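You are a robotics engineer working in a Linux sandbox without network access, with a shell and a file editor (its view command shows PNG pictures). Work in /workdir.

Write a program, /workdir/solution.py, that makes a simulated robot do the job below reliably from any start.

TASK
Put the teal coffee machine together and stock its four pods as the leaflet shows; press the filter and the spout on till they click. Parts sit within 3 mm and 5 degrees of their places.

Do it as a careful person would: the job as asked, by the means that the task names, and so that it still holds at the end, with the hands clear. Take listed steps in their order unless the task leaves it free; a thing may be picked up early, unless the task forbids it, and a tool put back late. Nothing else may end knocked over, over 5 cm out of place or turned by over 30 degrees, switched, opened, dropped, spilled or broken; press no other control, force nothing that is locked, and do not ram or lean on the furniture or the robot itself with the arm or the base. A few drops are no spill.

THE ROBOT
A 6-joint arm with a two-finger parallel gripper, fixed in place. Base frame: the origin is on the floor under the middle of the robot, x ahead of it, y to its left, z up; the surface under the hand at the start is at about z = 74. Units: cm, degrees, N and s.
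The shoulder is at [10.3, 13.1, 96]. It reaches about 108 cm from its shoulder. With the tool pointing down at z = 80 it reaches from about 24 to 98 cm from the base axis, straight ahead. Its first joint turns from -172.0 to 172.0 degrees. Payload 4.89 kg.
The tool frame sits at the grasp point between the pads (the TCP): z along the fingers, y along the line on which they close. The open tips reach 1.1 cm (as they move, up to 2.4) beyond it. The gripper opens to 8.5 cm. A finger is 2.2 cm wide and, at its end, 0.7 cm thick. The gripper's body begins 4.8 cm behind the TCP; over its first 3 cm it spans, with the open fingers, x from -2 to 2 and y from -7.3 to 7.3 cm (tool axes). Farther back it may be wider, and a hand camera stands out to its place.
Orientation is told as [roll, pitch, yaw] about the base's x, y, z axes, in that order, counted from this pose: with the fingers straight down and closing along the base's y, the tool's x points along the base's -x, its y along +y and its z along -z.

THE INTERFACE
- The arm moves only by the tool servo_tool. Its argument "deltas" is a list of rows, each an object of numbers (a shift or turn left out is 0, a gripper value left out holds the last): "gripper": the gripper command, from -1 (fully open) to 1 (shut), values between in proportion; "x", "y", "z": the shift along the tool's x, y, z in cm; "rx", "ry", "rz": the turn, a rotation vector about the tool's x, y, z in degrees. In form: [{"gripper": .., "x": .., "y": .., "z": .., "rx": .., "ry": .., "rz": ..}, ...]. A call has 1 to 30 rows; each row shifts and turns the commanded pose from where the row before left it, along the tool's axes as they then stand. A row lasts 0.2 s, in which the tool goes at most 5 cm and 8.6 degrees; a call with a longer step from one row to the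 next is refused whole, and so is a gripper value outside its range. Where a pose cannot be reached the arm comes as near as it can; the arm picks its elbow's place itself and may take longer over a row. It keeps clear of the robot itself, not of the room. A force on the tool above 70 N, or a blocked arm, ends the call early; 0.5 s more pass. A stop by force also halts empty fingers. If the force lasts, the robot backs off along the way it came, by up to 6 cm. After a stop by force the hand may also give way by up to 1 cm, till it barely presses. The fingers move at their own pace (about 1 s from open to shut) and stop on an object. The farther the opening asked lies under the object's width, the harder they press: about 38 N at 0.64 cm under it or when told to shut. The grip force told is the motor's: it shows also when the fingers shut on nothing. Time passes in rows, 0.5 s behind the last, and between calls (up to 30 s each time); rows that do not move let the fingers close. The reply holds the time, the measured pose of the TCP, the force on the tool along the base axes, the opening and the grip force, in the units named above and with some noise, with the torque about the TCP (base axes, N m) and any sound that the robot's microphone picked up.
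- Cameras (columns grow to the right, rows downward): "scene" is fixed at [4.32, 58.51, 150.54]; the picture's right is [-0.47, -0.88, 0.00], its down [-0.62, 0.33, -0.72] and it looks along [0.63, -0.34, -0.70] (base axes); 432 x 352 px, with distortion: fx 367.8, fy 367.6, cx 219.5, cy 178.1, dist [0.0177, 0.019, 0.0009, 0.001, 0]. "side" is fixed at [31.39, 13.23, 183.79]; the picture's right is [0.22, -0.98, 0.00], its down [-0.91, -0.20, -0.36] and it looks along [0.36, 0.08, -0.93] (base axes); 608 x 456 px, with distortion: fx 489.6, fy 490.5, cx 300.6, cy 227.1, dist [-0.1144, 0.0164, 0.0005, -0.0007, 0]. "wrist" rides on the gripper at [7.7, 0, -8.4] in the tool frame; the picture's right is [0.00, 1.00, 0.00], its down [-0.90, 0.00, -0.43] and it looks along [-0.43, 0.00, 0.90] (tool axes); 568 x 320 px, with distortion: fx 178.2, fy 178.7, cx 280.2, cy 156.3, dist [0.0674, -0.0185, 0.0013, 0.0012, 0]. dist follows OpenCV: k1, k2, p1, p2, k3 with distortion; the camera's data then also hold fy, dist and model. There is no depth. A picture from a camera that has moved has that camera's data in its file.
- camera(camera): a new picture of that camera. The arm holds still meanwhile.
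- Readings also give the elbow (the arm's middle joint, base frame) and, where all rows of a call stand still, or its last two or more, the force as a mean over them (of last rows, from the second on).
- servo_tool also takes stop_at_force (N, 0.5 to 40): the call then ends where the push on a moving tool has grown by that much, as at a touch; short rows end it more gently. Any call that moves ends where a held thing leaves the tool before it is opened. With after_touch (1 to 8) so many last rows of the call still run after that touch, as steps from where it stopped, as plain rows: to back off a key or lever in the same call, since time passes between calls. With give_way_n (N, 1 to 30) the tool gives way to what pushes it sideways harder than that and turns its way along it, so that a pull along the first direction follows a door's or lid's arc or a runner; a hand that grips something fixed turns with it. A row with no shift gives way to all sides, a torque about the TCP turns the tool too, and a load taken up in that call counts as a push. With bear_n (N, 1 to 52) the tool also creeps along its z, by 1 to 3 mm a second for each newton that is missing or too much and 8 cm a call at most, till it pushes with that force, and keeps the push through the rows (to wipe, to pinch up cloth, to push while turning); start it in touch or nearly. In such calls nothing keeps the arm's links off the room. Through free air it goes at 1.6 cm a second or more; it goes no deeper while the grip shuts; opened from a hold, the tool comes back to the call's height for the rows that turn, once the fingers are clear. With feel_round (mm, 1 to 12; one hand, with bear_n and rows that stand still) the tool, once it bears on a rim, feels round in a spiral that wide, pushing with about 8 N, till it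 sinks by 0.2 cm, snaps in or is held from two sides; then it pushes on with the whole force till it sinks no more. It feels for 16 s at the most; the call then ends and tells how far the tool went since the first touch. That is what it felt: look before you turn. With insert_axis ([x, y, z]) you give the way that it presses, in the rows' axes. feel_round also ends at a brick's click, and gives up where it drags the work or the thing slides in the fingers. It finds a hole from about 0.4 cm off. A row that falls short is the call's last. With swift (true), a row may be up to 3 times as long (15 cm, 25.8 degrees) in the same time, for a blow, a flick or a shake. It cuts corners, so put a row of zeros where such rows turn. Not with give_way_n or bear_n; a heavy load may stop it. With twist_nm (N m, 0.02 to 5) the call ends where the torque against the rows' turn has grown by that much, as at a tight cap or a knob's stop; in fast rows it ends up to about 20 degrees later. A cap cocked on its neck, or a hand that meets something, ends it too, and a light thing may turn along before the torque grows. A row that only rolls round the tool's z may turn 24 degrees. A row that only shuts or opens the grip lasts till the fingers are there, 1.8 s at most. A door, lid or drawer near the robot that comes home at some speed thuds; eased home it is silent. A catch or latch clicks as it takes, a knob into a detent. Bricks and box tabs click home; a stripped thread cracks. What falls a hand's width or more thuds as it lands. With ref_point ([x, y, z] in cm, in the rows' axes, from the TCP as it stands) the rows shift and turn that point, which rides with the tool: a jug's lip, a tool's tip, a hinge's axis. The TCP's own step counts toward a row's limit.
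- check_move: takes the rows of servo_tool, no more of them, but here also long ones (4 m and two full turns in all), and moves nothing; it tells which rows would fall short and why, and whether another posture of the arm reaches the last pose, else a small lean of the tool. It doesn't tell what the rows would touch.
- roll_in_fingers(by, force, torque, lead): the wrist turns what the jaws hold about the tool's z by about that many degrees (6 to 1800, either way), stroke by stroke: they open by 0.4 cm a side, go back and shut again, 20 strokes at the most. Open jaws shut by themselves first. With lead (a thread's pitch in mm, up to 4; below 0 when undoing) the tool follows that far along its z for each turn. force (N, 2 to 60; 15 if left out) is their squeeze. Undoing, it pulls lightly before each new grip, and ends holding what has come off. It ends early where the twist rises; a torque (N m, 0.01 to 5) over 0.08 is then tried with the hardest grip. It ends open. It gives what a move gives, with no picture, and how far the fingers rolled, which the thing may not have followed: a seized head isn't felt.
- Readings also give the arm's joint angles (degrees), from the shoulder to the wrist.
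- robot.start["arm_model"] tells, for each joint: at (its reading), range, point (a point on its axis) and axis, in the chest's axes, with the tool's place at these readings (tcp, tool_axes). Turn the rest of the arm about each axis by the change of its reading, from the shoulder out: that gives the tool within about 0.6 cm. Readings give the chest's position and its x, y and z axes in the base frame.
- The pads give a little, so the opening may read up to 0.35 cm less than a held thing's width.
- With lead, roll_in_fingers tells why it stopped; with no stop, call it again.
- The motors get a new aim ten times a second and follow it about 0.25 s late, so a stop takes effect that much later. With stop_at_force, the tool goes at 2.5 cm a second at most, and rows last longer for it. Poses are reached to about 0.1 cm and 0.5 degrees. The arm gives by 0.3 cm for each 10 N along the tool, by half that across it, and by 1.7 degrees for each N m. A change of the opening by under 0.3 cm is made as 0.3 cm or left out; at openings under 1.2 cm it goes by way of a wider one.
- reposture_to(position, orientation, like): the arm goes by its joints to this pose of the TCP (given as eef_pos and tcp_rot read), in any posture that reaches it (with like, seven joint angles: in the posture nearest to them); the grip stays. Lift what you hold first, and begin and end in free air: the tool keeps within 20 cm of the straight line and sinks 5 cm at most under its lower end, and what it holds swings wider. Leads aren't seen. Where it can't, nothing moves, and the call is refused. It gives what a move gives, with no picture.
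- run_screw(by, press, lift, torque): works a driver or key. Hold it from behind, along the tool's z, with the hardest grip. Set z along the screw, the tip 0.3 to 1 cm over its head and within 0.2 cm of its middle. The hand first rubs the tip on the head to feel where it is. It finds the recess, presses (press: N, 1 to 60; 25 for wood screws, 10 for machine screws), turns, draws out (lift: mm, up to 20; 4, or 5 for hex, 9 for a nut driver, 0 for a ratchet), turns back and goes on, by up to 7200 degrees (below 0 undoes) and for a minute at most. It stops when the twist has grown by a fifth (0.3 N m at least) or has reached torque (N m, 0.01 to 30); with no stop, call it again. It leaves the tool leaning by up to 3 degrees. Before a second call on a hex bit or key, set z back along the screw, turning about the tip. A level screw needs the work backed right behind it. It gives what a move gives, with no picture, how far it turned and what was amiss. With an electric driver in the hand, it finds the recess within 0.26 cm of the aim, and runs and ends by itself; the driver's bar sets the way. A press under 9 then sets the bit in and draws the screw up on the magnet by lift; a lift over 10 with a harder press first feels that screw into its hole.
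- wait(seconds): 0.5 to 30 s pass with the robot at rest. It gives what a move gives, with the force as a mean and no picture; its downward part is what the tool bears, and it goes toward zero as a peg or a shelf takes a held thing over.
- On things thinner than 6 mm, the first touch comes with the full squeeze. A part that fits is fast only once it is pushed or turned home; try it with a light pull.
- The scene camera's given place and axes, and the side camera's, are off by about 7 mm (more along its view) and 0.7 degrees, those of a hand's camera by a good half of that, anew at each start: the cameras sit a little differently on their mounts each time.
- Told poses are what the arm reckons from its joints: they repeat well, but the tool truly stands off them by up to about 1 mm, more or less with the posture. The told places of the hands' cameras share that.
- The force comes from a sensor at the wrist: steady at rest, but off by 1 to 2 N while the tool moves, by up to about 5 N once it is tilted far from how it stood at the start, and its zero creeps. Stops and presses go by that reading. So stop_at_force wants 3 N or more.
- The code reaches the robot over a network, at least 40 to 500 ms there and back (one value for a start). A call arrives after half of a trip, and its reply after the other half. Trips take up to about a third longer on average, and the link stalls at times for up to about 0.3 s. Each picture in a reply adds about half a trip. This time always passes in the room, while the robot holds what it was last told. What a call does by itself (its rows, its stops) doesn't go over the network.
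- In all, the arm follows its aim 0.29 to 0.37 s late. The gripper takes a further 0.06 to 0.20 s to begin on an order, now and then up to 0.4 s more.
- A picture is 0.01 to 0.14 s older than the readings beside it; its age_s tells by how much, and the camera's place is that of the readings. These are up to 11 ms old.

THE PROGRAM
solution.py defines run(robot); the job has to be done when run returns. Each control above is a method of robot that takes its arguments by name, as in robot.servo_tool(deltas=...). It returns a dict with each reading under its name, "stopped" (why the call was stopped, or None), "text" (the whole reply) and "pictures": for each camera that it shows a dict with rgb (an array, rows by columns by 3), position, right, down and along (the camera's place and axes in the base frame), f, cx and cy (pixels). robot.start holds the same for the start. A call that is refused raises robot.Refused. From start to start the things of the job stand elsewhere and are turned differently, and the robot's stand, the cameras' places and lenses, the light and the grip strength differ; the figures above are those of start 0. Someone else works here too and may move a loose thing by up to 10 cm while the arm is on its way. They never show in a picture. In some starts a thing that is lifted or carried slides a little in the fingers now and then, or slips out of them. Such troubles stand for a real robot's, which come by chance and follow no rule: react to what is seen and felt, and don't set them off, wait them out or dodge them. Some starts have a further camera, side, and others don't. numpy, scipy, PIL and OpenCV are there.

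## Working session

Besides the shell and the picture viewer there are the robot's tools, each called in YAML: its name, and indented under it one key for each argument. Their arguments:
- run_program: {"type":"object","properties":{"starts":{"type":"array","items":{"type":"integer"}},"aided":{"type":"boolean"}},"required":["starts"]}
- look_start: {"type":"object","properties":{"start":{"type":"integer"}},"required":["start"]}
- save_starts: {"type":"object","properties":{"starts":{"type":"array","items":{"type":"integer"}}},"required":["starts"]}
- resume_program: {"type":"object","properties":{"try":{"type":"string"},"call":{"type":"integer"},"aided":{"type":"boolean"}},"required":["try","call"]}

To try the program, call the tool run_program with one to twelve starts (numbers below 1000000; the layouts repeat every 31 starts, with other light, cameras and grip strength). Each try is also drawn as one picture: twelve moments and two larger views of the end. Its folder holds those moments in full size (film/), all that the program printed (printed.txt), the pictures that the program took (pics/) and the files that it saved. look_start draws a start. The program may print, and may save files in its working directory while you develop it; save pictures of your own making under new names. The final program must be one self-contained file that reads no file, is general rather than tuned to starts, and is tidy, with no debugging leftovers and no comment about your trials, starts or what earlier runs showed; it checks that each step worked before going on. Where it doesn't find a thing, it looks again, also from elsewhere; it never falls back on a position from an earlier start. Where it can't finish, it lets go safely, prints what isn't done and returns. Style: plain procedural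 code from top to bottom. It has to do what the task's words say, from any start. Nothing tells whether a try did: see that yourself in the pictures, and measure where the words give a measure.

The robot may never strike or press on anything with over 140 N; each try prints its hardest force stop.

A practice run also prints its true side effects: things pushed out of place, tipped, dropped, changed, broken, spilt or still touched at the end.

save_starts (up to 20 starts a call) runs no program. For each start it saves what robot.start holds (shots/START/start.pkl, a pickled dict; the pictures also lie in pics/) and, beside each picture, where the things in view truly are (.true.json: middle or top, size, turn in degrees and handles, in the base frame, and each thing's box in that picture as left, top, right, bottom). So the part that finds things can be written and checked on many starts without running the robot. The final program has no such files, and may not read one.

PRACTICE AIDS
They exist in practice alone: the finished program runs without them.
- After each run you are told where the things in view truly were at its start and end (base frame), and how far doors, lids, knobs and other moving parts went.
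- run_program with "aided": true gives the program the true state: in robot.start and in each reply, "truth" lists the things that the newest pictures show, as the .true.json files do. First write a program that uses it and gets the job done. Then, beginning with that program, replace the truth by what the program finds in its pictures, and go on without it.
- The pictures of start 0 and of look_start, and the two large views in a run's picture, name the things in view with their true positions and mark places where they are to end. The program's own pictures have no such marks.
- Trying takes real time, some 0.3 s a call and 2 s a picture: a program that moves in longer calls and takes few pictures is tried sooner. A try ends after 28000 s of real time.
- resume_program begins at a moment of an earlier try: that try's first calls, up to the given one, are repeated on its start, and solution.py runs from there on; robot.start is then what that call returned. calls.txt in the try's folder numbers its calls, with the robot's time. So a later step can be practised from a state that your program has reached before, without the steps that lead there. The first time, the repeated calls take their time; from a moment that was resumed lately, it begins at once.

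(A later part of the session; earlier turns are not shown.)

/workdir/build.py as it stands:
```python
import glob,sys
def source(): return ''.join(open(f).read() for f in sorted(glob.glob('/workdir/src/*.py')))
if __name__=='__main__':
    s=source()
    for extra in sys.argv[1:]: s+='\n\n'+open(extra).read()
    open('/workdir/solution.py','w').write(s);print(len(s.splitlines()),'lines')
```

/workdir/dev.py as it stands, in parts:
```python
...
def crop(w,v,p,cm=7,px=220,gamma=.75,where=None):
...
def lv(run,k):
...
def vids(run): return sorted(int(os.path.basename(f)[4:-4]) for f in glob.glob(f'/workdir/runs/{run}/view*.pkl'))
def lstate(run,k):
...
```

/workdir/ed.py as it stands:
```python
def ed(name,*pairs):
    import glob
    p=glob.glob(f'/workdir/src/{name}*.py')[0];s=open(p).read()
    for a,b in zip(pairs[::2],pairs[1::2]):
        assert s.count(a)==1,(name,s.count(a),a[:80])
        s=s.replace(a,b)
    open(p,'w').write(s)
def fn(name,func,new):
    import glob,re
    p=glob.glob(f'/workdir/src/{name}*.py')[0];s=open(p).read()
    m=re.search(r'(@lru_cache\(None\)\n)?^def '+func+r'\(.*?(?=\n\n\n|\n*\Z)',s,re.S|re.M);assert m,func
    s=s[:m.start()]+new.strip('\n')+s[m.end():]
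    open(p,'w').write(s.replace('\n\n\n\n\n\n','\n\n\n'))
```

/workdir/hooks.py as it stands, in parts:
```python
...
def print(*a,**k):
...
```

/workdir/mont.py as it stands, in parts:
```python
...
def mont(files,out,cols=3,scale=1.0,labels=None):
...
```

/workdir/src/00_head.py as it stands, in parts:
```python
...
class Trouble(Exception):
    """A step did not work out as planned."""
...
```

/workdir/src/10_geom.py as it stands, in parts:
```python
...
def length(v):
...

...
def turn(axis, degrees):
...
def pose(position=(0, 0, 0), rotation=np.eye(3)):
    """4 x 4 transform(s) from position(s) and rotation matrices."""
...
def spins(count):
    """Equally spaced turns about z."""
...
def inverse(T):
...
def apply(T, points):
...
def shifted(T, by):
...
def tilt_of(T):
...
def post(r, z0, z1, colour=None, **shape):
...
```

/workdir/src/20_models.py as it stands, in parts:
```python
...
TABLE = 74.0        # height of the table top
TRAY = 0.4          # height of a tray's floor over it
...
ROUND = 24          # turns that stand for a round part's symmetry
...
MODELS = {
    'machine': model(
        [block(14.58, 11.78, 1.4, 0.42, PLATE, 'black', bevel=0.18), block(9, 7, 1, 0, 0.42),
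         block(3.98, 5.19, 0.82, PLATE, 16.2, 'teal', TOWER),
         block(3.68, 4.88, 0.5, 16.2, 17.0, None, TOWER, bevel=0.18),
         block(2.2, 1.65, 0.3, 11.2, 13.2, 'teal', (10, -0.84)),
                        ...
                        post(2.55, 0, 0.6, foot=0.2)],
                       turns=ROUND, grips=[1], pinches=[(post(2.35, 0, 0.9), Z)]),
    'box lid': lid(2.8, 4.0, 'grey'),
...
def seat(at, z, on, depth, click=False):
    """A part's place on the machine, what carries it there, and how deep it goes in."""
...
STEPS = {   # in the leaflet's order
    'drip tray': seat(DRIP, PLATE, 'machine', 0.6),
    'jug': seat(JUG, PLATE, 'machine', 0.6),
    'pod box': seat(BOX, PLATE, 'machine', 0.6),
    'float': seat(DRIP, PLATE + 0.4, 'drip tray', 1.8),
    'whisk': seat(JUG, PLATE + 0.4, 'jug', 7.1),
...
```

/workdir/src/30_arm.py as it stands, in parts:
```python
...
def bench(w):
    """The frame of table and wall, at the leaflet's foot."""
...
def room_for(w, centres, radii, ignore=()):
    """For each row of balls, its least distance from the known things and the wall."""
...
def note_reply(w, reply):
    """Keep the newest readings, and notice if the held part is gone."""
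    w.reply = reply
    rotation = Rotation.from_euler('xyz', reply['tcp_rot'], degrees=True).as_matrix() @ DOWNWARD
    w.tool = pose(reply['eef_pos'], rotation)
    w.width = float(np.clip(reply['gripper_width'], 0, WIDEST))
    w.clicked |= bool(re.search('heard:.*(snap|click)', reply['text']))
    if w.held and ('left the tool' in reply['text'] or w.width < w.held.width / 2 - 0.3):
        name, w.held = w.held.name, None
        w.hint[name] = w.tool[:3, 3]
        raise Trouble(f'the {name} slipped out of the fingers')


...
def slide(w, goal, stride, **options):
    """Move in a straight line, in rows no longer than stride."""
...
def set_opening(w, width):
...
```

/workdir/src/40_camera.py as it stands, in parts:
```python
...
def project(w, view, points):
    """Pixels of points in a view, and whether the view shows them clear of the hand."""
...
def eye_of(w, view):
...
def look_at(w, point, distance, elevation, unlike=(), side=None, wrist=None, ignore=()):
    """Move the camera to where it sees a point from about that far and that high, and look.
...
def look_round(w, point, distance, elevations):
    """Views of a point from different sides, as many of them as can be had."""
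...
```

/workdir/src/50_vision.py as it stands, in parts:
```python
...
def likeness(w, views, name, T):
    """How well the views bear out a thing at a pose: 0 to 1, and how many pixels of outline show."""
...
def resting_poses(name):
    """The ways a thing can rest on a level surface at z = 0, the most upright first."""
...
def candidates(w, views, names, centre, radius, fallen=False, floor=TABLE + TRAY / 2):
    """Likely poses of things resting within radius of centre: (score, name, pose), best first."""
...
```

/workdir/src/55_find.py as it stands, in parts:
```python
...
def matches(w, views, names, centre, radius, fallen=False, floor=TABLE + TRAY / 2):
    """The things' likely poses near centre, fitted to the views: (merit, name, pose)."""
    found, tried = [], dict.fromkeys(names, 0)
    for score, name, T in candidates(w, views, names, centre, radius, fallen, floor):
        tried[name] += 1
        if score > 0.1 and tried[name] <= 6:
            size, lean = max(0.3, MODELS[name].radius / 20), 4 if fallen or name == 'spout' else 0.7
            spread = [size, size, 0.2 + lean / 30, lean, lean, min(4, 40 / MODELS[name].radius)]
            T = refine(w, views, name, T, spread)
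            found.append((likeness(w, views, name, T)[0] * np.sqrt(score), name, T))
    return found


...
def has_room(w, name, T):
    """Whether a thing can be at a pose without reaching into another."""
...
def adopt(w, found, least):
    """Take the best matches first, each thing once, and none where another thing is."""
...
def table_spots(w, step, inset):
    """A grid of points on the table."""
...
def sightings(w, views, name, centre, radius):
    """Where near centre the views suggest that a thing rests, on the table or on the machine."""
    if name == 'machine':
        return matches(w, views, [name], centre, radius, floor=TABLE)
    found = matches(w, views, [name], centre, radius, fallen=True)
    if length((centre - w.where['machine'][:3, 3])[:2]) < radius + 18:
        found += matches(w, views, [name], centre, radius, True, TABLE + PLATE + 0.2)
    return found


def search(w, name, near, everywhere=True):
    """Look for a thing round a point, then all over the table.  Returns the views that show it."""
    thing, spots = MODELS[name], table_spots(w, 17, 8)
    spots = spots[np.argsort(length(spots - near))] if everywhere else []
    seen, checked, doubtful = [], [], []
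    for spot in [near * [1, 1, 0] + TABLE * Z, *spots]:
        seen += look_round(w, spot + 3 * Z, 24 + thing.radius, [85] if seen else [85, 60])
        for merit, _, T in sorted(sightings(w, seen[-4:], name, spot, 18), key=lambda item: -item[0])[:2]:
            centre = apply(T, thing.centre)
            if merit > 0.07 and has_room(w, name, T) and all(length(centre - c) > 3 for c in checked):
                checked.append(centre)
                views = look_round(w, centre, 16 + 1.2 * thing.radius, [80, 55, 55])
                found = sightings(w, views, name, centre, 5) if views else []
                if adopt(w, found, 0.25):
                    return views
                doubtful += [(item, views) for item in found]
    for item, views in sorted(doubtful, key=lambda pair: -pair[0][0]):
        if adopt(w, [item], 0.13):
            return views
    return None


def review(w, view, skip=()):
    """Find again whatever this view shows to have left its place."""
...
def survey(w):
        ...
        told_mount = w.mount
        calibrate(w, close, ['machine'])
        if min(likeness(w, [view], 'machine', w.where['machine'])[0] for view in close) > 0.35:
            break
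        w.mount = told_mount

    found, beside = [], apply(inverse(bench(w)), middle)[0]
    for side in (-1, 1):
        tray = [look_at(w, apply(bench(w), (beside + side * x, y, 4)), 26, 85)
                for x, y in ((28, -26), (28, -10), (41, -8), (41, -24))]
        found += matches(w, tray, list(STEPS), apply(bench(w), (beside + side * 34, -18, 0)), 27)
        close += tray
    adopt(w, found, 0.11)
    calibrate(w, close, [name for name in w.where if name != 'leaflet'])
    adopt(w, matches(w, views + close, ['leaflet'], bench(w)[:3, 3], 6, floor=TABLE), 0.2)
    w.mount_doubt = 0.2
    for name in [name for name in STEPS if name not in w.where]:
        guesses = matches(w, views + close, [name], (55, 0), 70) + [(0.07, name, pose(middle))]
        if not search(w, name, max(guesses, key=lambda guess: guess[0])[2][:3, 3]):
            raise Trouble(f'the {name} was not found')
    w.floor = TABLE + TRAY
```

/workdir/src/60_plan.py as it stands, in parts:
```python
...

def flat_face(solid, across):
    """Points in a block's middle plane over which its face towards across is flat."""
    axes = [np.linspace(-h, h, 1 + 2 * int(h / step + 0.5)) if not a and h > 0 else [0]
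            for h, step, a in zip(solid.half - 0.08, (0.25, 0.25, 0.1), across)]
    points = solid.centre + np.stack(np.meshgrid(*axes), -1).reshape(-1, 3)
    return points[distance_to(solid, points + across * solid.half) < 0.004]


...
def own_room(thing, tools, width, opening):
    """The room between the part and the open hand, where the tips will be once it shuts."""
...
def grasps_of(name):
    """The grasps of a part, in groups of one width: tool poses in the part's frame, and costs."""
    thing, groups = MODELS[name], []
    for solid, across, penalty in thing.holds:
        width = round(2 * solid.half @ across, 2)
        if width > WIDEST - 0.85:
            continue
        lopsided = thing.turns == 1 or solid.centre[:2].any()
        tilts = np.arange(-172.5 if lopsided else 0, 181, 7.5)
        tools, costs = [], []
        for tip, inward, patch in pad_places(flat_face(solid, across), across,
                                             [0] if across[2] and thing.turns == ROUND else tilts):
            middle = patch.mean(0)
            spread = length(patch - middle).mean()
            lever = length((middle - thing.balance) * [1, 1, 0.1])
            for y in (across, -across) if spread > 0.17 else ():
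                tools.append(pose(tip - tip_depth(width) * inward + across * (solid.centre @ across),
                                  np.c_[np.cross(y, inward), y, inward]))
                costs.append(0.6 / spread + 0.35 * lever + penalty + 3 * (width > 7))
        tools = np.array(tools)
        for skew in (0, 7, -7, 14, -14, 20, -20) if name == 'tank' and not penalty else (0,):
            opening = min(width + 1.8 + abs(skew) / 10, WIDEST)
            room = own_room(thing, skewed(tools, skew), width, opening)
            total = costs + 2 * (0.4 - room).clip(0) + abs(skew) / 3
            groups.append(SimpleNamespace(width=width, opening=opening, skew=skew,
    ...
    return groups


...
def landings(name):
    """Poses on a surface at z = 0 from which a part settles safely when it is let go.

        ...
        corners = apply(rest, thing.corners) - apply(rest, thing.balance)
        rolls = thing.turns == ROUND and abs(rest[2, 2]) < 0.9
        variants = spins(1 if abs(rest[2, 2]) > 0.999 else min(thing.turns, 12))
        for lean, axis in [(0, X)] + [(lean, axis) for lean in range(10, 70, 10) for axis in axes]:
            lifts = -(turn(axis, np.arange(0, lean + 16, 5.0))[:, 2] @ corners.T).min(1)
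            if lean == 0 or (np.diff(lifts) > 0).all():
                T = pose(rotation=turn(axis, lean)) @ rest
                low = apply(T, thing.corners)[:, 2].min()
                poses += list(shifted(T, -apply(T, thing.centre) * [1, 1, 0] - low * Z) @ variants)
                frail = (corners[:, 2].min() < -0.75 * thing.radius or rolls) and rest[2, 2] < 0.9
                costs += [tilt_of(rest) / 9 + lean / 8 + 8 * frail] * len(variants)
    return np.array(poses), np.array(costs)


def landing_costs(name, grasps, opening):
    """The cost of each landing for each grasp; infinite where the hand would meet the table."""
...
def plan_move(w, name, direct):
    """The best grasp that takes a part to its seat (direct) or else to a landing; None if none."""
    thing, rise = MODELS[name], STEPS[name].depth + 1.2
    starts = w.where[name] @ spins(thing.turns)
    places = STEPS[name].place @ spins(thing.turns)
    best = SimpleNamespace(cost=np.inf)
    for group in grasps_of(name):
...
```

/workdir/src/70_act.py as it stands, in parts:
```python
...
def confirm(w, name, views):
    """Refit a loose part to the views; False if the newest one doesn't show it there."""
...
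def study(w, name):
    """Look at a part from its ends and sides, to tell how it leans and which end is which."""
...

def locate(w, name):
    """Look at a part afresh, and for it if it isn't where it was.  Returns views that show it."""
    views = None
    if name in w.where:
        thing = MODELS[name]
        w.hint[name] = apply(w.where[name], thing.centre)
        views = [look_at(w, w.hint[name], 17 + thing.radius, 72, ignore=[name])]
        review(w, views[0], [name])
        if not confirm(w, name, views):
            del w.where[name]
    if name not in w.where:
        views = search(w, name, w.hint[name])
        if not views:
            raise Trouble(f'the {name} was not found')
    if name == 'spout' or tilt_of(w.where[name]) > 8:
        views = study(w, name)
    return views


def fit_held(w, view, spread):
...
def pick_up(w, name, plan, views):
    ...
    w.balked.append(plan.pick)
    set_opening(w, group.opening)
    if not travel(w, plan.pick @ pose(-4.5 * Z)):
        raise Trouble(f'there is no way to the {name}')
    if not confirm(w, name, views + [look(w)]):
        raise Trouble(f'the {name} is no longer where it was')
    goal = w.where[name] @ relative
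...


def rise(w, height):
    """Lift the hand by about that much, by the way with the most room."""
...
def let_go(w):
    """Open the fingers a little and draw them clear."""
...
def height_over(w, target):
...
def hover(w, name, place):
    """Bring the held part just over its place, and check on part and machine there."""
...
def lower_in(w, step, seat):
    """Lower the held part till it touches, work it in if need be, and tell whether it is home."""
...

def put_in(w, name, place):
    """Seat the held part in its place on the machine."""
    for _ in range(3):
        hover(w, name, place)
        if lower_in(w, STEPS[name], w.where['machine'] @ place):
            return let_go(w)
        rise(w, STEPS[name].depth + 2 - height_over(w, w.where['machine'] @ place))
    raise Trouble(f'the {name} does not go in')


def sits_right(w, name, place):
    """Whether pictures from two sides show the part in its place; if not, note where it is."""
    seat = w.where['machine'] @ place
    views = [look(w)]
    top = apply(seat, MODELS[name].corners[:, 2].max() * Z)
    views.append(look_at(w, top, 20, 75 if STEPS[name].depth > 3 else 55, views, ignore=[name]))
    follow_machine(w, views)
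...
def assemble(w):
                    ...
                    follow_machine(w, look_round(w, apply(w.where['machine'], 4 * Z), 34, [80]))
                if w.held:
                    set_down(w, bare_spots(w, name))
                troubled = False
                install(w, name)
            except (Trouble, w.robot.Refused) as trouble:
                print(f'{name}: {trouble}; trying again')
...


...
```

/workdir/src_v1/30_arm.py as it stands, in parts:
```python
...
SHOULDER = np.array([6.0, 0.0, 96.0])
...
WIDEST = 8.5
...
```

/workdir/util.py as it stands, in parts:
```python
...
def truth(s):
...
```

```bash
cd /workdir && export OMP_NUM_THREADS=1 && cat > e21.py <<'E'
exec(open('/workdir/dev.py').read())
import re
for run in sys.argv[1:]:
    ids=vids(run)
    W=[lv(run,i) for i in ids[:15]];w=W[-1][0];V=[v for _,v in W];t=time.time()
    w.where={n:w.where[n] for n in ('machine','leaflet')};w.mount_doubt=.5
    middle=apply(w.where['machine'],4*Z);beside=apply(inverse(bench(w)),middle)[0];found=[]
    for side,tray in ((-1,V[7:11]),(1,V[11:15])):
        found+=matches(w,tray,list(STEPS),apply(bench(w),(beside+side*34,-18,0)),27)
    adopt(w,found,.11);out=[]
    for n in STEPS:
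        r=sorted([a for a in found if a[1]==n],key=lambda a:-a[0])
        if n not in w.where: out.append(f'MISSING {n} {[round(a[0],2) for a in r[:2]]}');continue
        T=w.where[n];m=[a[0] for a in r if a[2] is T][0]
        tr=V[-1].truth.get(n) if hasattr(V[-1],'truth') else None
        d=length((apply(T,MODELS[n].centre)-tr['centre'])[:2]) if tr else 0
        alt=[a[0] for a in r if length(a[2][:2,3]-T[:2,3])>3 or abs(tilt_of(a[2])-tilt_of(T))>20]+[0]
        if m<.25 or d>.5 or alt[0]>.8*m or tilt_of(T)>4: out.append(f'{n} m{m:.2f} alt{alt[0]:.2f} d{d:.1f} tilt{tilt_of(T):.0f}')
    print(run,round(time.time()-t),'; '.join(out),flush=True)
E
(python3 e21.py 011_start24 011_start117 012_start31{0,1,2,3,4} > v/a.txt 2>&1 &  python3 e21.py 012_start31{5,6,7,8,9} 012_start32{0,1} > v/b.txt 2>&1; wait); cat v/a.txt v/b.txt
```

```text
011_start24 7 tank m0.23 alt0.07 d0.0 tilt0; filter m0.13 alt0.05 d0.0 tilt0; spout m0.51 alt0.25 d0.0 tilt10
011_start117 6 drip tray m0.41 alt0.40 d0.0 tilt0; tank m0.25 alt0.02 d0.0 tilt0; filter m0.14 alt0.05 d0.0 tilt0; spout m0.47 alt0.22 d0.0 tilt6; red pod m0.18 alt0.04 d0.0 tilt0
012_start310 6 float m0.26 alt0.26 d0.1 tilt0; cup grid m0.46 alt0.18 d0.6 tilt0; filter m0.20 alt0.04 d0.0 tilt0
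012_start311 6 
012_start312 6 
012_start313 6 drip tray m0.49 alt0.44 d0.1 tilt1; cup grid m0.50 alt0.49 d0.2 tilt1
012_start314 6 
012_start315 7 whisk m0.32 alt0.28 d41.2 tilt0
012_start316 4 MISSING jug [np.float64(0.08), np.float64(0.08)]; pod box m0.13 alt0.09 d23.4 tilt0; float m0.29 alt0.22 d0.5 tilt0; whisk m0.16 alt0.09 d0.4 tilt0; cup grid m0.24 alt0.16 d1.2 tilt0; MISSING tank [np.float64(0.03), np.float64(0.03)]; MISSING filter []; tank lid m0.18 alt0.13 d76.7 tilt1; MISSING brew unit [np.float64(0.07), np.float64(0.06)]; MISSING hood [np.float64(0.03), np.float32(0.0)]; spout m0.14 alt0.00 d0.0 tilt5; MISSING red pod [np.float64(0.05), np.float32(0.0)]; MISSING green pod []; MISSING purple pod []; MISSING gold pod []
012_start317 4 MISSING jug [np.float64(0.1), np.float64(0.08)]; pod box m0.17 alt0.16 d25.3 tilt0; MISSING float [np.float64(0.02), np.float32(0.0)]; MISSING whisk [np.float64(0.05), np.float64(0.05)]; cup grid m0.18 alt0.18 d17.1 tilt1; MISSING tank [np.float64(0.03), np.float64(0.02)]; MISSING filter []; tank lid m0.14 alt0.21 d80.1 tilt0; MISSING brew unit [np.float64(0.05), np.float64(0.05)]; MISSING hood [np.float64(0.06), np.float64(0.05)]; MISSING red pod [np.float32(0.0)]; MISSING green pod []; MISSING purple pod []; MISSING gold pod []
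012_start318 6 spout m0.47 alt0.31 d0.0 tilt11
012_start319 6 drip tray m0.40 alt0.32 d0.1 tilt1; float m0.36 alt0.29 d0.0 tilt0
012_start320 6 drip tray m0.44 alt0.40 d0.2 tilt0; spout m0.34 alt0.27 d0.0 tilt76
012_start321 4 MISSING jug [np.float64(0.09), np.float64(0.08)]; pod box m0.15 alt0.00 d22.2 tilt0; MISSING float []; MISSING whisk [np.float64(0.07), np.float64(0.03)]; cup grid m0.17 alt0.16 d22.3 tilt0; box lid m0.34 alt0.01 d0.6 tilt0; MISSING tank [np.float64(0.03), np.float64(0.02)]; MISSING filter []; tank lid m0.17 alt0.00 d64.9 tilt0; MISSING brew unit [np.float64(0.06), np.float64(0.06)]; MISSING hood [np.float64(0.03), np.float64(0.02)]; MISSING spout [np.float64(0.09), np.float32(0.0)]; MISSING red pod []; MISSING green pod []; MISSING purple pod []; MISSING gold pod []
```

```bash
cd /workdir && export OMP_NUM_THREADS=1 && for r in 315 316 317 321; do head -8 runs/012_start$r/log.txt | cut -c1-200; ls runs/012_start$r/view* | head -32 | sed 's/.*view//;s/.pkl//' | tr '\n' ' '; echo; done
```

```text
[30] survey {'machine': 'err [-0.07 -0.04 -0.15] yaw -0.2', 'leaflet': '', 'tank lid': 'err [ 0.07  0.01 -0.15] yaw 0.2'}
[30] ===== drip tray clock 79.5 real 97
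[32]   confirm True [  0.49 589.68] moved [ 0.08 -0.06  0.04] z 74.21 err [ 0.27  0.06 -0.19] yaw 0.3
[32]   plan cost 2.1 width 5.8 skew 0 tcp [ 0.   -1.52  3.46] pick tilt 7 put tilt 7
[35]   confirm True [  0.57 642.21] moved [-0.34 -0.06  0.07] z 74.28 err [-0.07 -0.01 -0.12] yaw 0.1
[40]   picked w 5.8 held-plan [-0.14  0.02  0.01 -0.22 -0.45  0.  ] err [ 0.04  0.02 -0.14] yaw 0.1
[42]   hold [ 0.01  0.   -0.    0.01 -0.09  0.04] [  0.53 574.82] w 5.8 err [ 0.06  0.07 -0.17] yaw -0.3
[42]   machine True [ 0.   -0.01 -0.02 -0.02  0.   -0.07] [   0.63 2315.84] err [-0.07 -0.05 -0.17] yaw -0.3
002 004 006 008 010 012 014 016 018 020 022 024 026 028 030 032 035 039 042 044 050 053 055 058 061 063 065 067 071 075 078 080 
[38]   search filter [ 57.97 -35.27  78.33] {}
[144]   search -> filter True [ 62.65 -69.32  74.55] tilt 0.0 [  0.49 761.62]
[144] survey {'machine': 'err [0.04 0.03 0.07] yaw 0.5', 'leaflet': '', 'green pod': 'err [ 0.13 -0.03 -0.04]'}
[144] ===== drip tray clock 457.1 real 413
[146]   confirm True [  0.62 573.93] moved [-0.16 -0.13 -0.05] z 74.21 err [-0.01  0.09 -0.19] yaw -0.5
[146]   plan cost 2.1 width 5.8 skew 0 tcp [ 0.   -1.52  3.46] pick tilt 8 put tilt 7
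[149]   confirm True [  0.57 654.68] moved [ 0.09 -0.06  0.15] z 74.36 err [ 0.07  0.04 -0.04] yaw -0.1
[154]   picked w 5.79 held-plan [-0.08  0.03  0.01  0.32 -0.64  0.04] err [0.14 0.03 0.01] yaw -0.2
002 004 006 008 010 012 014 016 018 020 022 024 026 028 030 032 034 036 038 040 043 045 047 050 052 054 057 059 061 064 066 068 
[38] survey {'machine': 'err [0.01 0.03 0.08] yaw 0.3', 'leaflet': '', 'box lid': 'err [0.05 0.05 0.14] yaw -0.1'}
[38] ===== drip tray clock 97.2 real 105
[40]   confirm True [  0.71 625.66] moved [-0.09  0.02 -0.17] z 74.2 err [-0.05  0.05 -0.2 ] yaw -0.1
[40]   plan cost 2.1 width 5.8 skew 0 tcp [ 0.   -1.52  3.46] pick tilt 8 put tilt 8
[44]   confirm True [  0.67 638.97] moved [0.13 0.   0.1 ] z 74.29 err [ 0.08  0.05 -0.11] yaw -0.3
[49]   picked w 5.81 held-plan [-0.03  0.03 -0.11 -0.12 -0.53  0.06] err [0.14 0.02 0.01] yaw -0.6
[51]   hold [-0.01  0.02 -0.    0.03 -0.08  0.01] [  0.55 589.76] w 5.81 err [0.19 0.06 0.05] yaw -0.5
[51]   machine True [ 0.02 -0.03 -0.02 -0.05 -0.01 -0.09] [   0.7  2290.79] err [-0.01  0.01  0.05] yaw 0.3
002 004 006 008 010 012 014 016 018 020 022 024 026 028 030 032 034 036 038 040 044 048 051 053 056 060 063 065 068 072 076 078 
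[39]   search float [ 46.73 -60.69  76.88] {}
[200]   search -> float True [72.74 16.11 74.22] tilt 0.0 [ 0.44 45.36]
[200] survey {'machine': 'err [-0.08  0.02 -0.  ] yaw 0.1', 'leaflet': '', 'box lid': 'err [-0.01 -0.01  0.01] yaw 0.2'}
[200] ===== drip tray clock 554.7 real 501
[202]   confirm True [  0.64 572.99] moved [-0.06  0.04 -0.06] z 74.28 err [-0.05  0.01 -0.12] yaw 0.1
[202]   plan cost 2.8 width 5.8 skew 0 tcp [ 0.   -2.73  3.47] pick tilt 8 put tilt 7
[205]   confirm True [  0.58 628.95] moved [ 0.08 -0.02  0.06] z 74.34 err [ 0.03 -0.01 -0.06] yaw -0.1
[210]   picked w 5.81 held-plan [-0.07  0.02 -0.02 -0.02 -0.56 -0.11] err [ 0.09  0.01 -0.03] yaw -0.3
002 004 006 008 010 012 014 016 018 020 022 024 026 028 030 033 035 037 039 041 044 046 048 051 054 056 059 061 063 066 068 070 
```

```bash
cd /workdir && export OMP_NUM_THREADS=1 && sed -i 's/ids=vids(run)$/ids=vids(run);ids=ids[4:] if run[-3:] in ("316","317","321") else ids/' e21.py && cat >> e21.py <<'E'
    if run[-3:] in ('315','321'):
        for n in ('whisk','float'):
            for a in sorted([a for a in found if a[1]==n],key=lambda a:-a[0])[:4]: print(n,round(a[0],2),a[2][:3,3],tilt_of(a[2]).round(),V[-1].truth[n]['centre'])
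        print('filter',w.where.get('filter',np.eye(4))[:3,3])
E
python3 e21.py 012_start31{5,6,7} 012_start321
```

```text
012_start315 6 whisk m0.32 alt0.28 d41.2 tilt0
whisk 0.32 [63.36 80.05 74.2 ] 0.0 [37.2, 48.2, 77.5]
whisk 0.28 [37.08 48.12 74.3 ] 1.0 [37.2, 48.2, 77.5]
whisk 0.1 [50.69 35.51 74.21] 0.0 [37.2, 48.2, 77.5]
whisk 0.08 [92.49 -6.87 74.31] 0.0 [37.2, 48.2, 77.5]
float 0.34 [53.42 45.78 74.23] 0.0 [53.4, 45.9, 75.8]
float 0.27 [87.01 -3.04 74.02] 0.0 [53.4, 45.9, 75.8]
float 0.24 [53.42 45.81 76.94] 180.0 [53.4, 45.9, 75.8]
float 0.17 [87.16 -3.01 76.83] 180.0 [53.4, 45.9, 75.8]
filter [102.83   9.04  74.35]
012_start316 6 drip tray m0.36 alt0.33 d0.2 tilt1; float m0.23 alt0.25 d0.1 tilt0; filter m0.19 alt0.05 d0.0 tilt0; spout m0.26 alt0.23 d0.0 tilt68
012_start317 6 float m0.36 alt0.29 d0.1 tilt90
012_start321 6 MISSING float [np.float64(0.24), np.float64(0.17)]; filter m0.20 alt0.03 d0.0 tilt0; spout m0.24 alt0.23 d0.0 tilt72
whisk 0.31 [59.15  0.97 74.4 ] 0.0 [59.2, 1.0, 77.5]
whisk 0.08 [ 54.26 -64.35  74.2 ] 0.0 [59.2, 1.0, 77.5]
whisk 0.08 [ 47.02 -66.44  74.37] 0.0 [59.2, 1.0, 77.5]
whisk 0.06 [48.66 -6.5  74.19] 0.0 [59.2, 1.0, 77.5]
float 0.24 [ 46.71 -60.11  74.03] 0.0 [72.9, 16.3, 75.4]
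float 0.17 [ 46.97 -61.02  76.82] 180.0 [72.9, 16.3, 75.4]
float 0.12 [ 47.13 -59.12  74.96] 90.0 [72.9, 16.3, 75.4]
float 0.08 [72.88 16.29 74.06] 0.0 [72.9, 16.3, 75.4]
filter [ 66.1  -63.17  74.36]
```

```bash
cd /workdir && export OMP_NUM_THREADS=1 && cat > e22.py <<'E'
exec(open('/workdir/dev.py').read())
ims=[]
for run,off,pts in (('012_start315',0,[(63.36,80.05,77),(37.2,48.2,77)]),('012_start321',4,[(72.9,16.3,75.4)])):
    ids=vids(run)[off:];W=[lv(run,i) for i in ids[7:15]];w=W[-1][0]
    for p in pts:
        got=[v for _,v in W if project(w,v,np.array([p]))[1][0]]
        got=sorted(got,key=lambda v:length(eye_of(w,v)-p))[:4]
        ims+=[crop(w,v,np.array(p),8,240,.8) for v in got]+[np.zeros((240,240,3),np.uint8)]*(4-len(got))
mont(ims,'v/a.png',4)
E
python3 e22.py
```

```text
(no output)
```

View /workdir/v/a.png

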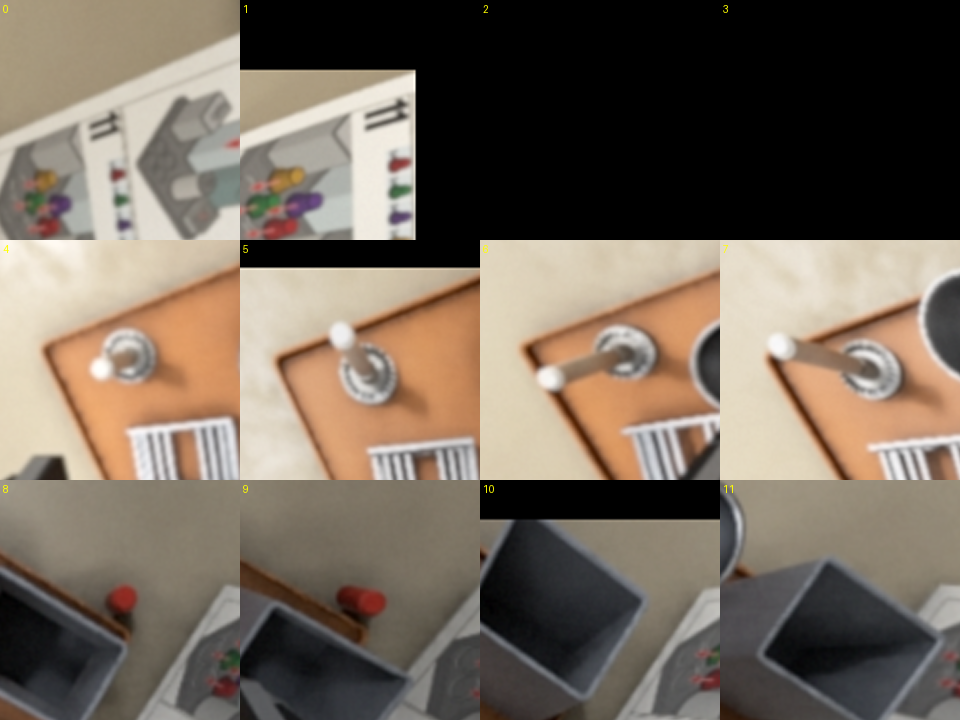

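```bash
cd /workdir && export OMP_NUM_THREADS=1 && cat > e22.py <<'E'
exec(open('/workdir/dev.py').read())
for run,off,name in (('012_start315',0,'whisk'),('012_start321',4,'float'),('012_start310',0,'float'),('012_start317',4,'float')):
    ids=vids(run);W=[lv(run,i) for i in ids[:15+off]];w=W[-1][0];V=[v for _,v in W]
    w.where={n:w.where[n] for n in ('machine','leaflet')}
    middle=apply(w.where['machine'],4*Z);beside=apply(inverse(bench(w)),middle)[0];found=[]
    for side,tray in ((-1,V[-8:-4]),(1,V[-4:])):
        f=matches(w,tray,list(STEPS),apply(bench(w),(beside+side*34,-18,0)),27);found+=f
        for m,n,T in f:
            if n==name and m>.07: print(run,n,round(m,2),T[:3,3],np.round(likeness(w,tray,n,T),2))
    adopt(w,[f for f in found if f[1]!=name],.11)
    t=time.time()
    for m,n,T in matches(w,V[:3]+V[-12:],[name],(55,0),70): print('   guess',round(m,2),T[:3,3],has_room(w,n,T),np.round(likeness(w,V[-12:],n,T),2))
    print(time.time()-t)
E
python3 e22.py
```

```text
012_start315 whisk 0.28 [37.08 48.12 74.3 ] [  0.46 765.46]
012_start315 whisk 0.1 [50.69 35.51 74.21] [  0.18 366.67]
012_start315 whisk 0.32 [63.36 80.05 74.2 ] [ 0.68 20.49]
012_start315 whisk 0.08 [92.49 -6.87 74.31] [  0.14 507.56]
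012_start315 whisk 0.07 [89.51  9.11 74.19] [  0.15 631.05]
012_start315 whisk 0.08 [93.75 20.13 74.27] [  0.17 461.82]
   guess 0.29 [37.1  48.13 74.33] True [  0.46 766.59]
   guess 0.13 [93.04 -6.93 74.22] False [  0.25 552.73]
   guess 0.07 [50.68 35.62 74.31] False [  0.14 601.47]
1.7813191413879395
012_start321 float 0.08 [72.88 16.29 74.06] [  0.15 221.67]
012_start321 float 0.24 [ 46.71 -60.11  74.03] [  0.33 186.35]
012_start321 float 0.17 [ 46.97 -61.02  76.82] [  0.33 186.24]
012_start321 float 0.12 [ 47.13 -59.12  74.96] [  0.29 213.52]
   guess 0.0 [ 46.9 -60.6  74.2] False [0. 0.]
   guess 0.31 [72.85 16.27 74.13] True [ 0.61 95.37]
   guess 0.33 [ 46.72 -60.42  76.93] False [ 0.66 52.92]
   guess 0.13 [ 47.06 -59.16  74.87] False [  0.32 113.5 ]
   guess 0.21 [72.8  16.25 76.83] True [ 0.57 99.68]
2.5327656269073486
012_start310 float 0.26 [40.63 49.95 74.17] [  0.43 178.61]
012_start310 float 0.18 [40.65 49.94 76.83] [  0.42 179.31]
012_start310 float 0.26 [ 84.95 -10.42  74.13] [  0.34 142.51]
012_start310 float 0.18 [ 85.05 -10.27  76.93] [  0.35 143.53]
012_start310 float 0.14 [83.57 -9.09 74.96] [  0.32 169.28]
012_start310 float 0.09 [85.12 -8.95 74.36] [  0.23 141.66]
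   guess 0.37 [ 84.54 -10.17  74.28] False [ 0.48 54.83]
   guess 0.33 [40.63 49.95 74.16] True [  0.59 150.55]
   guess 0.27 [84.53 -9.76 76.98] False [ 0.52 82.83]
   guess 0.13 [83.25 -9.19 74.86] False [  0.32 116.35]
   guess 0.26 [40.65 49.94 76.82] True [  0.6  151.05]
   guess 0.0 [56.8 63.6 74.2] True [0. 0.]
2.6734204292297363
012_start317 float 0.17 [44.1   7.82 74.2 ] [ 0.3  75.29]
012_start317 float 0.36 [44.4   6.18 74.95] [  0.71 117.24]
012_start317 float 0.11 [44.77  6.81 76.98] [  0.27 123.41]
012_start317 float 0.29 [ 51.94 -69.74  74.02] [  0.37 173.91]
012_start317 float 0.19 [ 51.92 -69.77  76.72] [  0.36 175.02]
012_start317 float 0.13 [ 52.14 -68.72  74.97] [  0.31 213.21]
   guess 0.6 [ 52.02 -69.92  74.21] False [ 0.79 19.58]
   guess 0.17 [44.11  7.81 74.22] True [ 0.3  75.34]
   guess 0.37 [ 52.21 -69.86  77.  ] False [ 0.72 30.79]
   guess 0.36 [44.4   6.18 74.96] True [  0.7  117.27]
   guess 0.17 [ 52.39 -68.71  74.93] False [ 0.41 90.16]
   guess 0.13 [44.27  7.81 77.07] True [ 0.32 69.01]
2.552396774291992
```

```bash
cd /workdir && export OMP_NUM_THREADS=1 && python3 - <<'E'
from ed import *
ed('55',"""            found.append((likeness(w, views, name, T)[0] * np.sqrt(score), name, T))""",
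"""            fit, pixels = likeness(w, views, name, T)
            found.append((fit * np.sqrt(score) * pixels / np.hypot(pixels, 60), name, T))""",
"""        guesses = matches(w, views + close, [name], (55, 0), 70) + [(0.07, name, pose(middle))]
        if not search(w, name, max(guesses, key=lambda guess: guess[0])[2][:3, 3]):
""","""        guesses = [(merit, T[:3, 3]) for merit, _, T in matches(w, views + close, [name], (55, 0), 70)
                   if has_room(w, name, T)]
        if not search(w, name, max(guesses + [(0.05, middle)], key=lambda guess: guess[0])[1]):
""")
fn('70','locate','''
def locate(w, name):
    """Look at a part afresh, and for it if it isn't where it was.  Returns views that show it."""
    thing, views = MODELS[name], []
    if name in w.where:
        w.hint[name] = apply(w.where[name], thing.centre)
        with suppress(OutOfReach):
            views = [look_at(w, w.hint[name], 17 + thing.radius, 72, ignore=[name])]
            review(w, views[0], [name])
        if not (views and confirm(w, name, views)):
            del w.where[name]
    if name not in w.where:
        views = search(w, name, w.hint[name])
        if not views:
            raise Trouble(f'the {name} was not found')
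    if name == 'spout' or tilt_of(w.where[name]) > 8:
        views = study(w, name) or views
    return views
''')
E
cat > e23.py <<'E'
exec(open('/workdir/dev.py').read())
rng=np.random.default_rng(1)
run=sys.argv[1];k=min(int(f[-7:-4]) for f in glob.glob(f'runs/{run}/state*'))
w=lstate(run,k);w.balked=[];w.floor=TABLE
def settle(name,T):
    ups=[(r@s)[2,:3] for r in resting_poses(name) for s in spins(MODELS[name].turns)];Ts=[r@s for r in resting_poses(name) for s in spins(MODELS[name].turns)]
    R=Ts[int(np.argmax(np.array(ups)@T[2,:3]))];return R
for name in sys.argv[2].split(',') if len(sys.argv)>2 else STEPS:
    keep=w.where.pop(name);thing=MODELS[name]
    spots=table_spots(w,2,thing.radius+4);spots=spots[(room_for(w,(spots+2*Z)[:,None],thing.radius+4)>1)&(np.abs(length((spots-SHOULDER)[:,:2])-60)<12)]
    res=[]
    for rest in resting_poses(name)[1:]:
        R=rest;chain=f'{tilt_of(R):.0f}';t=time.time()
        for hop in range(4):
            w.where[name]=pose(spots[rng.integers(len(spots))],turn(Z,rng.uniform(0,360)))@R
            p=plan_move(w,name,True)
            if p and not (p.cost>9 and tilt_of(R)>15): chain+=f'>seat({p.cost:.0f},w{p.group.width})';break
            q=plan_move(w,name,False)
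            if not q: chain+='>'+(f'seat!({p.cost:.0f})' if p else 'NONE');break
            c=landing_costs(name,q.grasp[None],min(q.group.width+1,WIDEST))[0];L=landings(name)[0][c.argmin()]
            R=settle(name,L);chain+=f'>[w{q.group.width} c{q.cost:.0f} t{180-tilt_of(q.pick):.0f}]{tilt_of(L):.0f}/{tilt_of(R):.0f}'
        res.append(chain+f' {time.time()-t:.0f}s')
    print(name,' | '.join(res),flush=True)
    w.where[name]=w.where['machine']@STEPS[name].place
E
timeout 550 python3 e23.py 012_start315
```

```text
drip tray 90>[w7.6 c7 t37]0/0>seat(2,w5.8) 1s | 90>seat(6,w5.8) 0s | 180>[w5.8 c16 t60]60/90>seat(6,w5.8) 0s
jug 90>seat(5,w5.8) 0s | 180>[w5.8 c22 t37]90/90>seat(5,w5.8) 1s
pod box 90>[w0.22 c12 t45]0/0>seat(1,w5.6) 2s | 90>seat(5,w5.6) 0s | 180>[w5.6 c14 t45]90/90>seat(5,w5.6) 0s
float 90>NONE 1s | 180>[w1.6 c24 t37]100/90>NONE 1s
whisk 103>[w1.3 c8 t36]0/0>seat(4,w1.3) 2s | 180>[w1.3 c24 t60]103/103>[w1.3 c8 t36]0/0>seat(4,w1.3) 3s
cup grid 90>[w7.6 c8 t52]0/0>seat(3,w5.76) 2s | 90>seat(6,w5.76) 0s | 180>[w5.76 c18 t60]60/90>seat(6,w5.76) 0s
round lid 90>seat(7,w1.78) 0s | 146>[w0.9 c17 t56]30/0>seat(3,w1.78) 0s | 180>NONE 0s
box lid 90>seat(6,w3.98) 1s | 90>seat(7,w1.38) 0s | 149>[w0.9 c17 t59]30/0>seat(2,w1.38) 0s | 180>[w5.6 c18 t60]60/90>seat(7,w1.38) 0s
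tank 90>[w0.15 c15 t22]0/0>seat(1,w5.8) 10s | 90>seat(6,w5.8) 0s | 180>[w5.8 c14 t105]20/0>seat(1,w5.8) 6s
filter 90>[w1.4 c6 t23]0/0>seat(2,w1.4) 3s | 180>[w1.4 c23 t52]90/90>[w1.4 c6 t23]0/0>seat(2,w1.4) 6s
tank lid 150>[w0.9 c18 t60]30/0>seat(2,w1.38) 2s | 180>[w5.8 c17 t60]60/0>seat(2,w1.38) 0s
brew unit 90>seat(6,w4.0) 1s | 90>seat(6,w1.4) 0s | 135>[w7.48 c14 t52]20/0>seat(2,w1.4) 1s | 137>[w1.4 c10 t55]10/0>seat(2,w1.4) 0s | 180>[w5.06 c16 t83]40/0>seat(2,w1.4) 1s
hood 90>seat(6,w3.98) 2s | 90>seat(6,w1.38) 0s | 157>[w0.22 c20 t45]50/90>seat(6,w3.98) 0s | 180>[w0.22 c21 t60]50/90>seat(6,w1.38) 0s
spout 63>seat(4,w3.6) 1s | 76>[w7.6 c8 t31]10/10>seat(1,w3.6) 1s | 76>[w7.6 c8 t38]10/10>seat(1,w3.6) 1s | 78>seat(6,w3.6) 0s | 86>seat(4,w3.6) 0s | 180>[w7.6 c20 t45]76/76>[w7.6 c8 t38]10/10>seat(1,w3.6) 1s | 0>seat(1,w3.6) 0s
red pod 106>[w2.7 c9 t39]20/0>seat(2,w2.7) 1s | 135>[w2.7 c10 t60]30/0>seat(2,w2.7) 2s | 180>[w2.7 c22 t0]180/180>[w2.7 c22 t0]180/180>[w2.7 c22 t0]180/180>[w2.7 c22 t0]180/180 5s
green pod 106>[w2.7 c9 t62]10/0>seat(2,w2.7) 2s | 135>[w2.7 c11 t45]30/0>seat(2,w2.7) 2s | 180>[w2.7 c22 t0]180/180>[w2.7 c22 t0]180/180>[w2.7 c22 t0]180/180>[w2.7 c22 t0]180/180 5s
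purple pod 106>[w2.7 c8 t47]10/0>seat(2,w2.7) 2s | 135>[w2.7 c11 t45]30/0>seat(2,w2.7) 1s | 180>[w2.7 c22 t0]180/180>[w2.7 c22 t0]180/180>[w2.7 c22 t0]180/180>[w2.7 c22 t0]180/180 3s
gold pod 106>[w2.7 c9 t47]10/0>seat(2,w2.7) 2s | 135>[w2.7 c10 t60]30/0>seat(2,w2.7) 1s | 180>[w2.7 c22 t0]180/180>[w2.7 c22 t0]180/180>[w2.7 c22 t0]180/180>[w2.7 c22 t0]180/180 3s
```

```bash
cd /workdir && export OMP_NUM_THREADS=1 && python3 - <<'E'
from ed import *
ed('60',"""    starts = w.where[name] @ spins(thing.turns)
""","""    starts = variants(name, w.where[name])
""",
"""def flat_face(solid""",'''def variants(name, T):
    """The poses that a part's symmetry makes alike.  A round part gets one with a level x axis."""
    turns = MODELS[name].turns
    roll = np.degrees(np.arctan2(-T[2, 0], T[2, 1])) if turns == ROUND and abs(T[2, 2]) < 0.95 else 0.0
    return T @ pose(rotation=turn(Z, roll)) @ spins(turns)


def flat_face(solid''',
"""        tools = np.array(tools)
        for skew""","""        tools, costs = np.array(tools), np.array(costs)
        clean = own_room(thing, tools, width, width) > -0.22
        tools, costs = tools[clean], costs[clean]
        for skew""",
"""        variants = spins(1 if abs(rest[2, 2]) > 0.999 else min(thing.turns, 12))
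""","""        alike = [rest] if abs(rest[2, 2]) > 0.999 else variants(name, rest)[::1 + thing.turns // ROUND]
""",
"""                T = pose(rotation=turn(axis, lean)) @ rest
                low = apply(T, thing.corners)[:, 2].min()
                poses += list(shifted(T, -apply(T, thing.centre) * [1, 1, 0] - low * Z) @ variants)
                frail = (corners[:, 2].min() < -0.75 * thing.radius or rolls) and rest[2, 2] < 0.9
                costs += [tilt_of(rest) / 9 + lean / 8 + 8 * frail] * len(variants)
""","""                leaning = pose(rotation=turn(axis, lean))
                middle, low = apply(leaning @ rest, thing.centre), apply(leaning @ rest, thing.corners)[:, 2].min()
                poses += list(shifted(leaning, -np.r_[middle[:2], low]) @ alike)
                costs += [(tilt_of(rest) / 28) ** 2 + lean / 8 + 8 * frail] * len(alike)
""",
"""        rolls = thing.turns == ROUND and abs(rest[2, 2]) < 0.9
""","""        rolls = thing.turns == ROUND and abs(rest[2, 2]) < 0.9
        frail = (corners[:, 2].min() < -0.75 * thing.radius or rolls) and rest[2, 2] < 0.9
""")
ed('20',"pinches=[(post(2.35, 0, 0.9), Z)]),","pinches=[(post(2.35, 0, 0.9), Z), (post(2.9, 0.2, 1.3), X)]),")
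E
timeout 550 python3 e23.py 012_start315
```

```text
drip tray 90>[w7.6 c7 t37]0/0>seat(2,w5.8) 2s | 90>seat(6,w5.8) 0s | 180>[w5.8 c16 t60]60/90>seat(6,w5.8) 0s
jug 90>seat(5,w5.8) 0s | 180>[w5.8 c23 t37]90/90>seat(5,w5.8) 1s
pod box 90>[w0.22 c12 t45]0/0>seat(1,w5.6) 2s | 90>seat(5,w5.6) 0s | 180>[w5.6 c15 t45]90/90>seat(5,w5.6) 0s
float 90>[w1.6 c9 t37]0/0>seat(3,w1.6) 1s | 180>[w1.6 c25 t37]100/90>[w1.6 c9 t37]0/0>seat(3,w1.6) 1s
whisk 103>[w1.3 c7 t35]0/0>seat(4,w1.3) 2s | 180>[w1.3 c26 t60]103/103>[w1.3 c7 t50]0/0>seat(4,w1.3) 3s
cup grid 90>[w7.6 c8 t45]0/0>seat(3,w5.76) 2s | 90>seat(6,w5.76) 0s | 180>[w5.76 c18 t60]60/90>seat(6,w5.76) 0s
round lid 90>seat(7,w1.78) 0s | 146>[w0.9 c17 t57]30/0>seat(3,w1.78) 0s | 180>[w5.8 c30 t30]90/90>seat(7,w1.78) 0s
box lid 90>seat(6,w3.98) 1s | 90>seat(6,w1.38) 0s | 149>[w0.9 c18 t61]30/0>seat(2,w1.38) 1s | 180>[w5.6 c19 t52]60/90>seat(6,w1.38) 0s
tank 90>[w0.15 c12 t52]0/0>seat(1,w5.8) 13s | 90>seat(6,w5.8) 0s | 180>[w5.8 c15 t45]90/90>seat(5,w5.8) 2s
filter 90>[w1.4 c6 t37]0/0>seat(2,w1.4) 3s | 180>[w1.4 c23 t52]90/90>[w1.4 c6 t37]0/0>seat(2,w1.4) 4s
tank lid 150>[w0.9 c17 t60]30/0>seat(2,w1.38) 1s | 180>[w5.8 c17 t60]60/0>seat(2,w1.38) 0s
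brew unit 90>seat(7,w4.0) 1s | 90>seat(6,w1.4) 0s | 135>[w7.48 c14 t52]20/0>seat(2,w1.4) 1s | 137>[w1.4 c10 t55]10/0>seat(2,w1.4) 0s | 180>[w5.06 c17 t37]90/90>seat(5,w1.4) 0s
hood 90>seat(6,w3.98) 1s | 90>seat(6,w1.38) 0s | 157>[w0.22 c20 t45]50/90>seat(6,w3.98) 0s | 180>[w0.22 c21 t60]50/90>seat(6,w1.38) 0s
spout 63>[w3.6 c4 t33]10/10>seat(1,w3.6) 1s | 76>[w7.6 c7 t31]10/10>seat(1,w3.6) 1s | 76>[w7.6 c7 t38]10/10>seat(1,w3.6) 1s | 78>[w3.6 c5 t33]10/10>seat(1,w3.6) 0s | 86>seat(4,w3.6) 0s | 180>[w7.6 c19 t60]76/76>[w7.6 c7 t31]10/10>seat(1,w3.6) 1s | 0>seat(1,w3.6) 0s
red pod 106>[w2.7 c8 t46]0/0>seat(2,w2.7) 1s | 135>[w2.7 c11 t60]30/0>seat(2,w2.7) 1s | 180>[w2.7 c29 t15]106/106>[w2.7 c8 t39]10/0>seat(2,w2.7) 1s
green pod 106>seat(9,w2.7) 0s | 135>[w2.7 c11 t30]40/0>seat(2,w2.7) 1s | 180>[w2.7 c29 t15]106/106>[w2.7 c8 t46]0/0>seat(2,w2.7) 1s
purple pod 106>[w2.7 c8 t46]0/0>seat(2,w2.7) 1s | 135>[w2.7 c11 t37]30/0>seat(2,w2.7) 1s | 180>[w2.7 c29 t15]106/106>[w2.7 c8 t46]10/0>seat(2,w2.7) 1s
gold pod 106>[w2.7 c8 t46]0/0>seat(2,w2.7) 1s | 135>[w2.7 c11 t37]30/0>seat(2,w2.7) 1s | 180>[w2.7 c29 t15]106/106>[w2.7 c8 t46]0/0>seat(2,w2.7) 1s
```

```bash
cd /workdir && export OMP_NUM_THREADS=1 && python3 - <<'E'
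from ed import *
ed('30',"""        name, w.held = w.held.name, None
        w.hint[name] = w.tool[:3, 3]
""","""        name, w.hint[w.held.name], w.held = w.held.name, w.tool[:3, 3], None
""")
ed('30',"""        name, w.hint[w.held.name], w.held = w.held.name, w.tool[:3, 3], None
""","""        name, w.held = w.held.name, None
        w.hint[name] = w.tool[:3, 3]
""")
ed('55',"""        tray = [look_at(w, apply(bench(w), (beside + side * x, y, 4)), 26, 85)
                for x, y in ((28, -26), (28, -10), (41, -8), (41, -24))]
""","""        tray = [view for x, y in ((28, -26), (28, -10), (41, -8), (41, -24))
                for view in look_round(w, apply(bench(w), (beside + side * x, y, 4)), 26, [85])]
""",
"""    \"\"\"Where near centre the views suggest that a thing rests, on the table or on the machine.\"\"\"
    if name == 'machine':
        return matches(w, views, [name], centre, radius, floor=TABLE)
""","""    \"\"\"Where near centre the views suggest that a thing rests, on the table or on the machine.\"\"\"
    if name in ('machine', 'leaflet'):
        return matches(w, views, [name], centre, radius, floor=TABLE)
""",
"""    found, tried = [], dict.fromkeys(names, 0)
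    for score, name, T in candidates(w, views, names, centre, radius, fallen, floor):
""","""    found, tried = [], dict.fromkeys(names, 0)
    for score, name, T in candidates(w, views, names, centre, radius, fallen, floor) if views else ():
""",
"found = sightings(w, views, name, centre, 5) if views else []","found = sightings(w, views, name, centre, 5)")
ed('70',"""    if name not in w.where:
        views = search(w, name, w.hint[name])
        if not views:
""","""    if name not in w.where:
        w.floor = TABLE + min(2 * thing.radius, 15)
        views = search(w, name, w.hint[name])
        w.floor = TABLE + TRAY
        if not views:
""",
"""        set_opening(w, group.opening)
        raise Trouble(f'the fingers did not close on the {name}')
""","""        set_opening(w, group.opening)
        rise(w, 5)
        del w.where[name]
        raise Trouble(f'the fingers did not close on the {name}')
""",
"""    if w.held:
        slide(w, shifted(w.aim, (TABLE - w.aim[2, 3]) * Z), 0.3, stop_at_force=4)
        let_go(w)
    rise(w, 12)
""","""    with suppress(Trouble, robot.Refused):
        if w.held:
            slide(w, shifted(w.aim, (TABLE - w.aim[2, 3]) * Z), 0.3, stop_at_force=4)
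            let_go(w)
        rise(w, 12)
""")
fn('70','put_in','''
def put_in(w, name, place):
    """Seat the held part in its place on the machine."""
    try:
        for _ in range(3):
            hover(w, name, place)
            if lower_in(w, STEPS[name], w.where['machine'] @ place):
                return let_go(w)
            rise(w, STEPS[name].depth + 2 - height_over(w, w.where['machine'] @ place))
        raise Trouble(f'the {name} does not go in')
    except Trouble:
        seat = w.where['machine'] @ place
        if not w.held and length((w.hint[name] - seat[:3, 3])[:2]) < 3:
            w.where[name] = seat    # it slipped right over its place, so look there first
        raise
''')
E
python3 build.py hooks.py
```

```text
1728 lines
```

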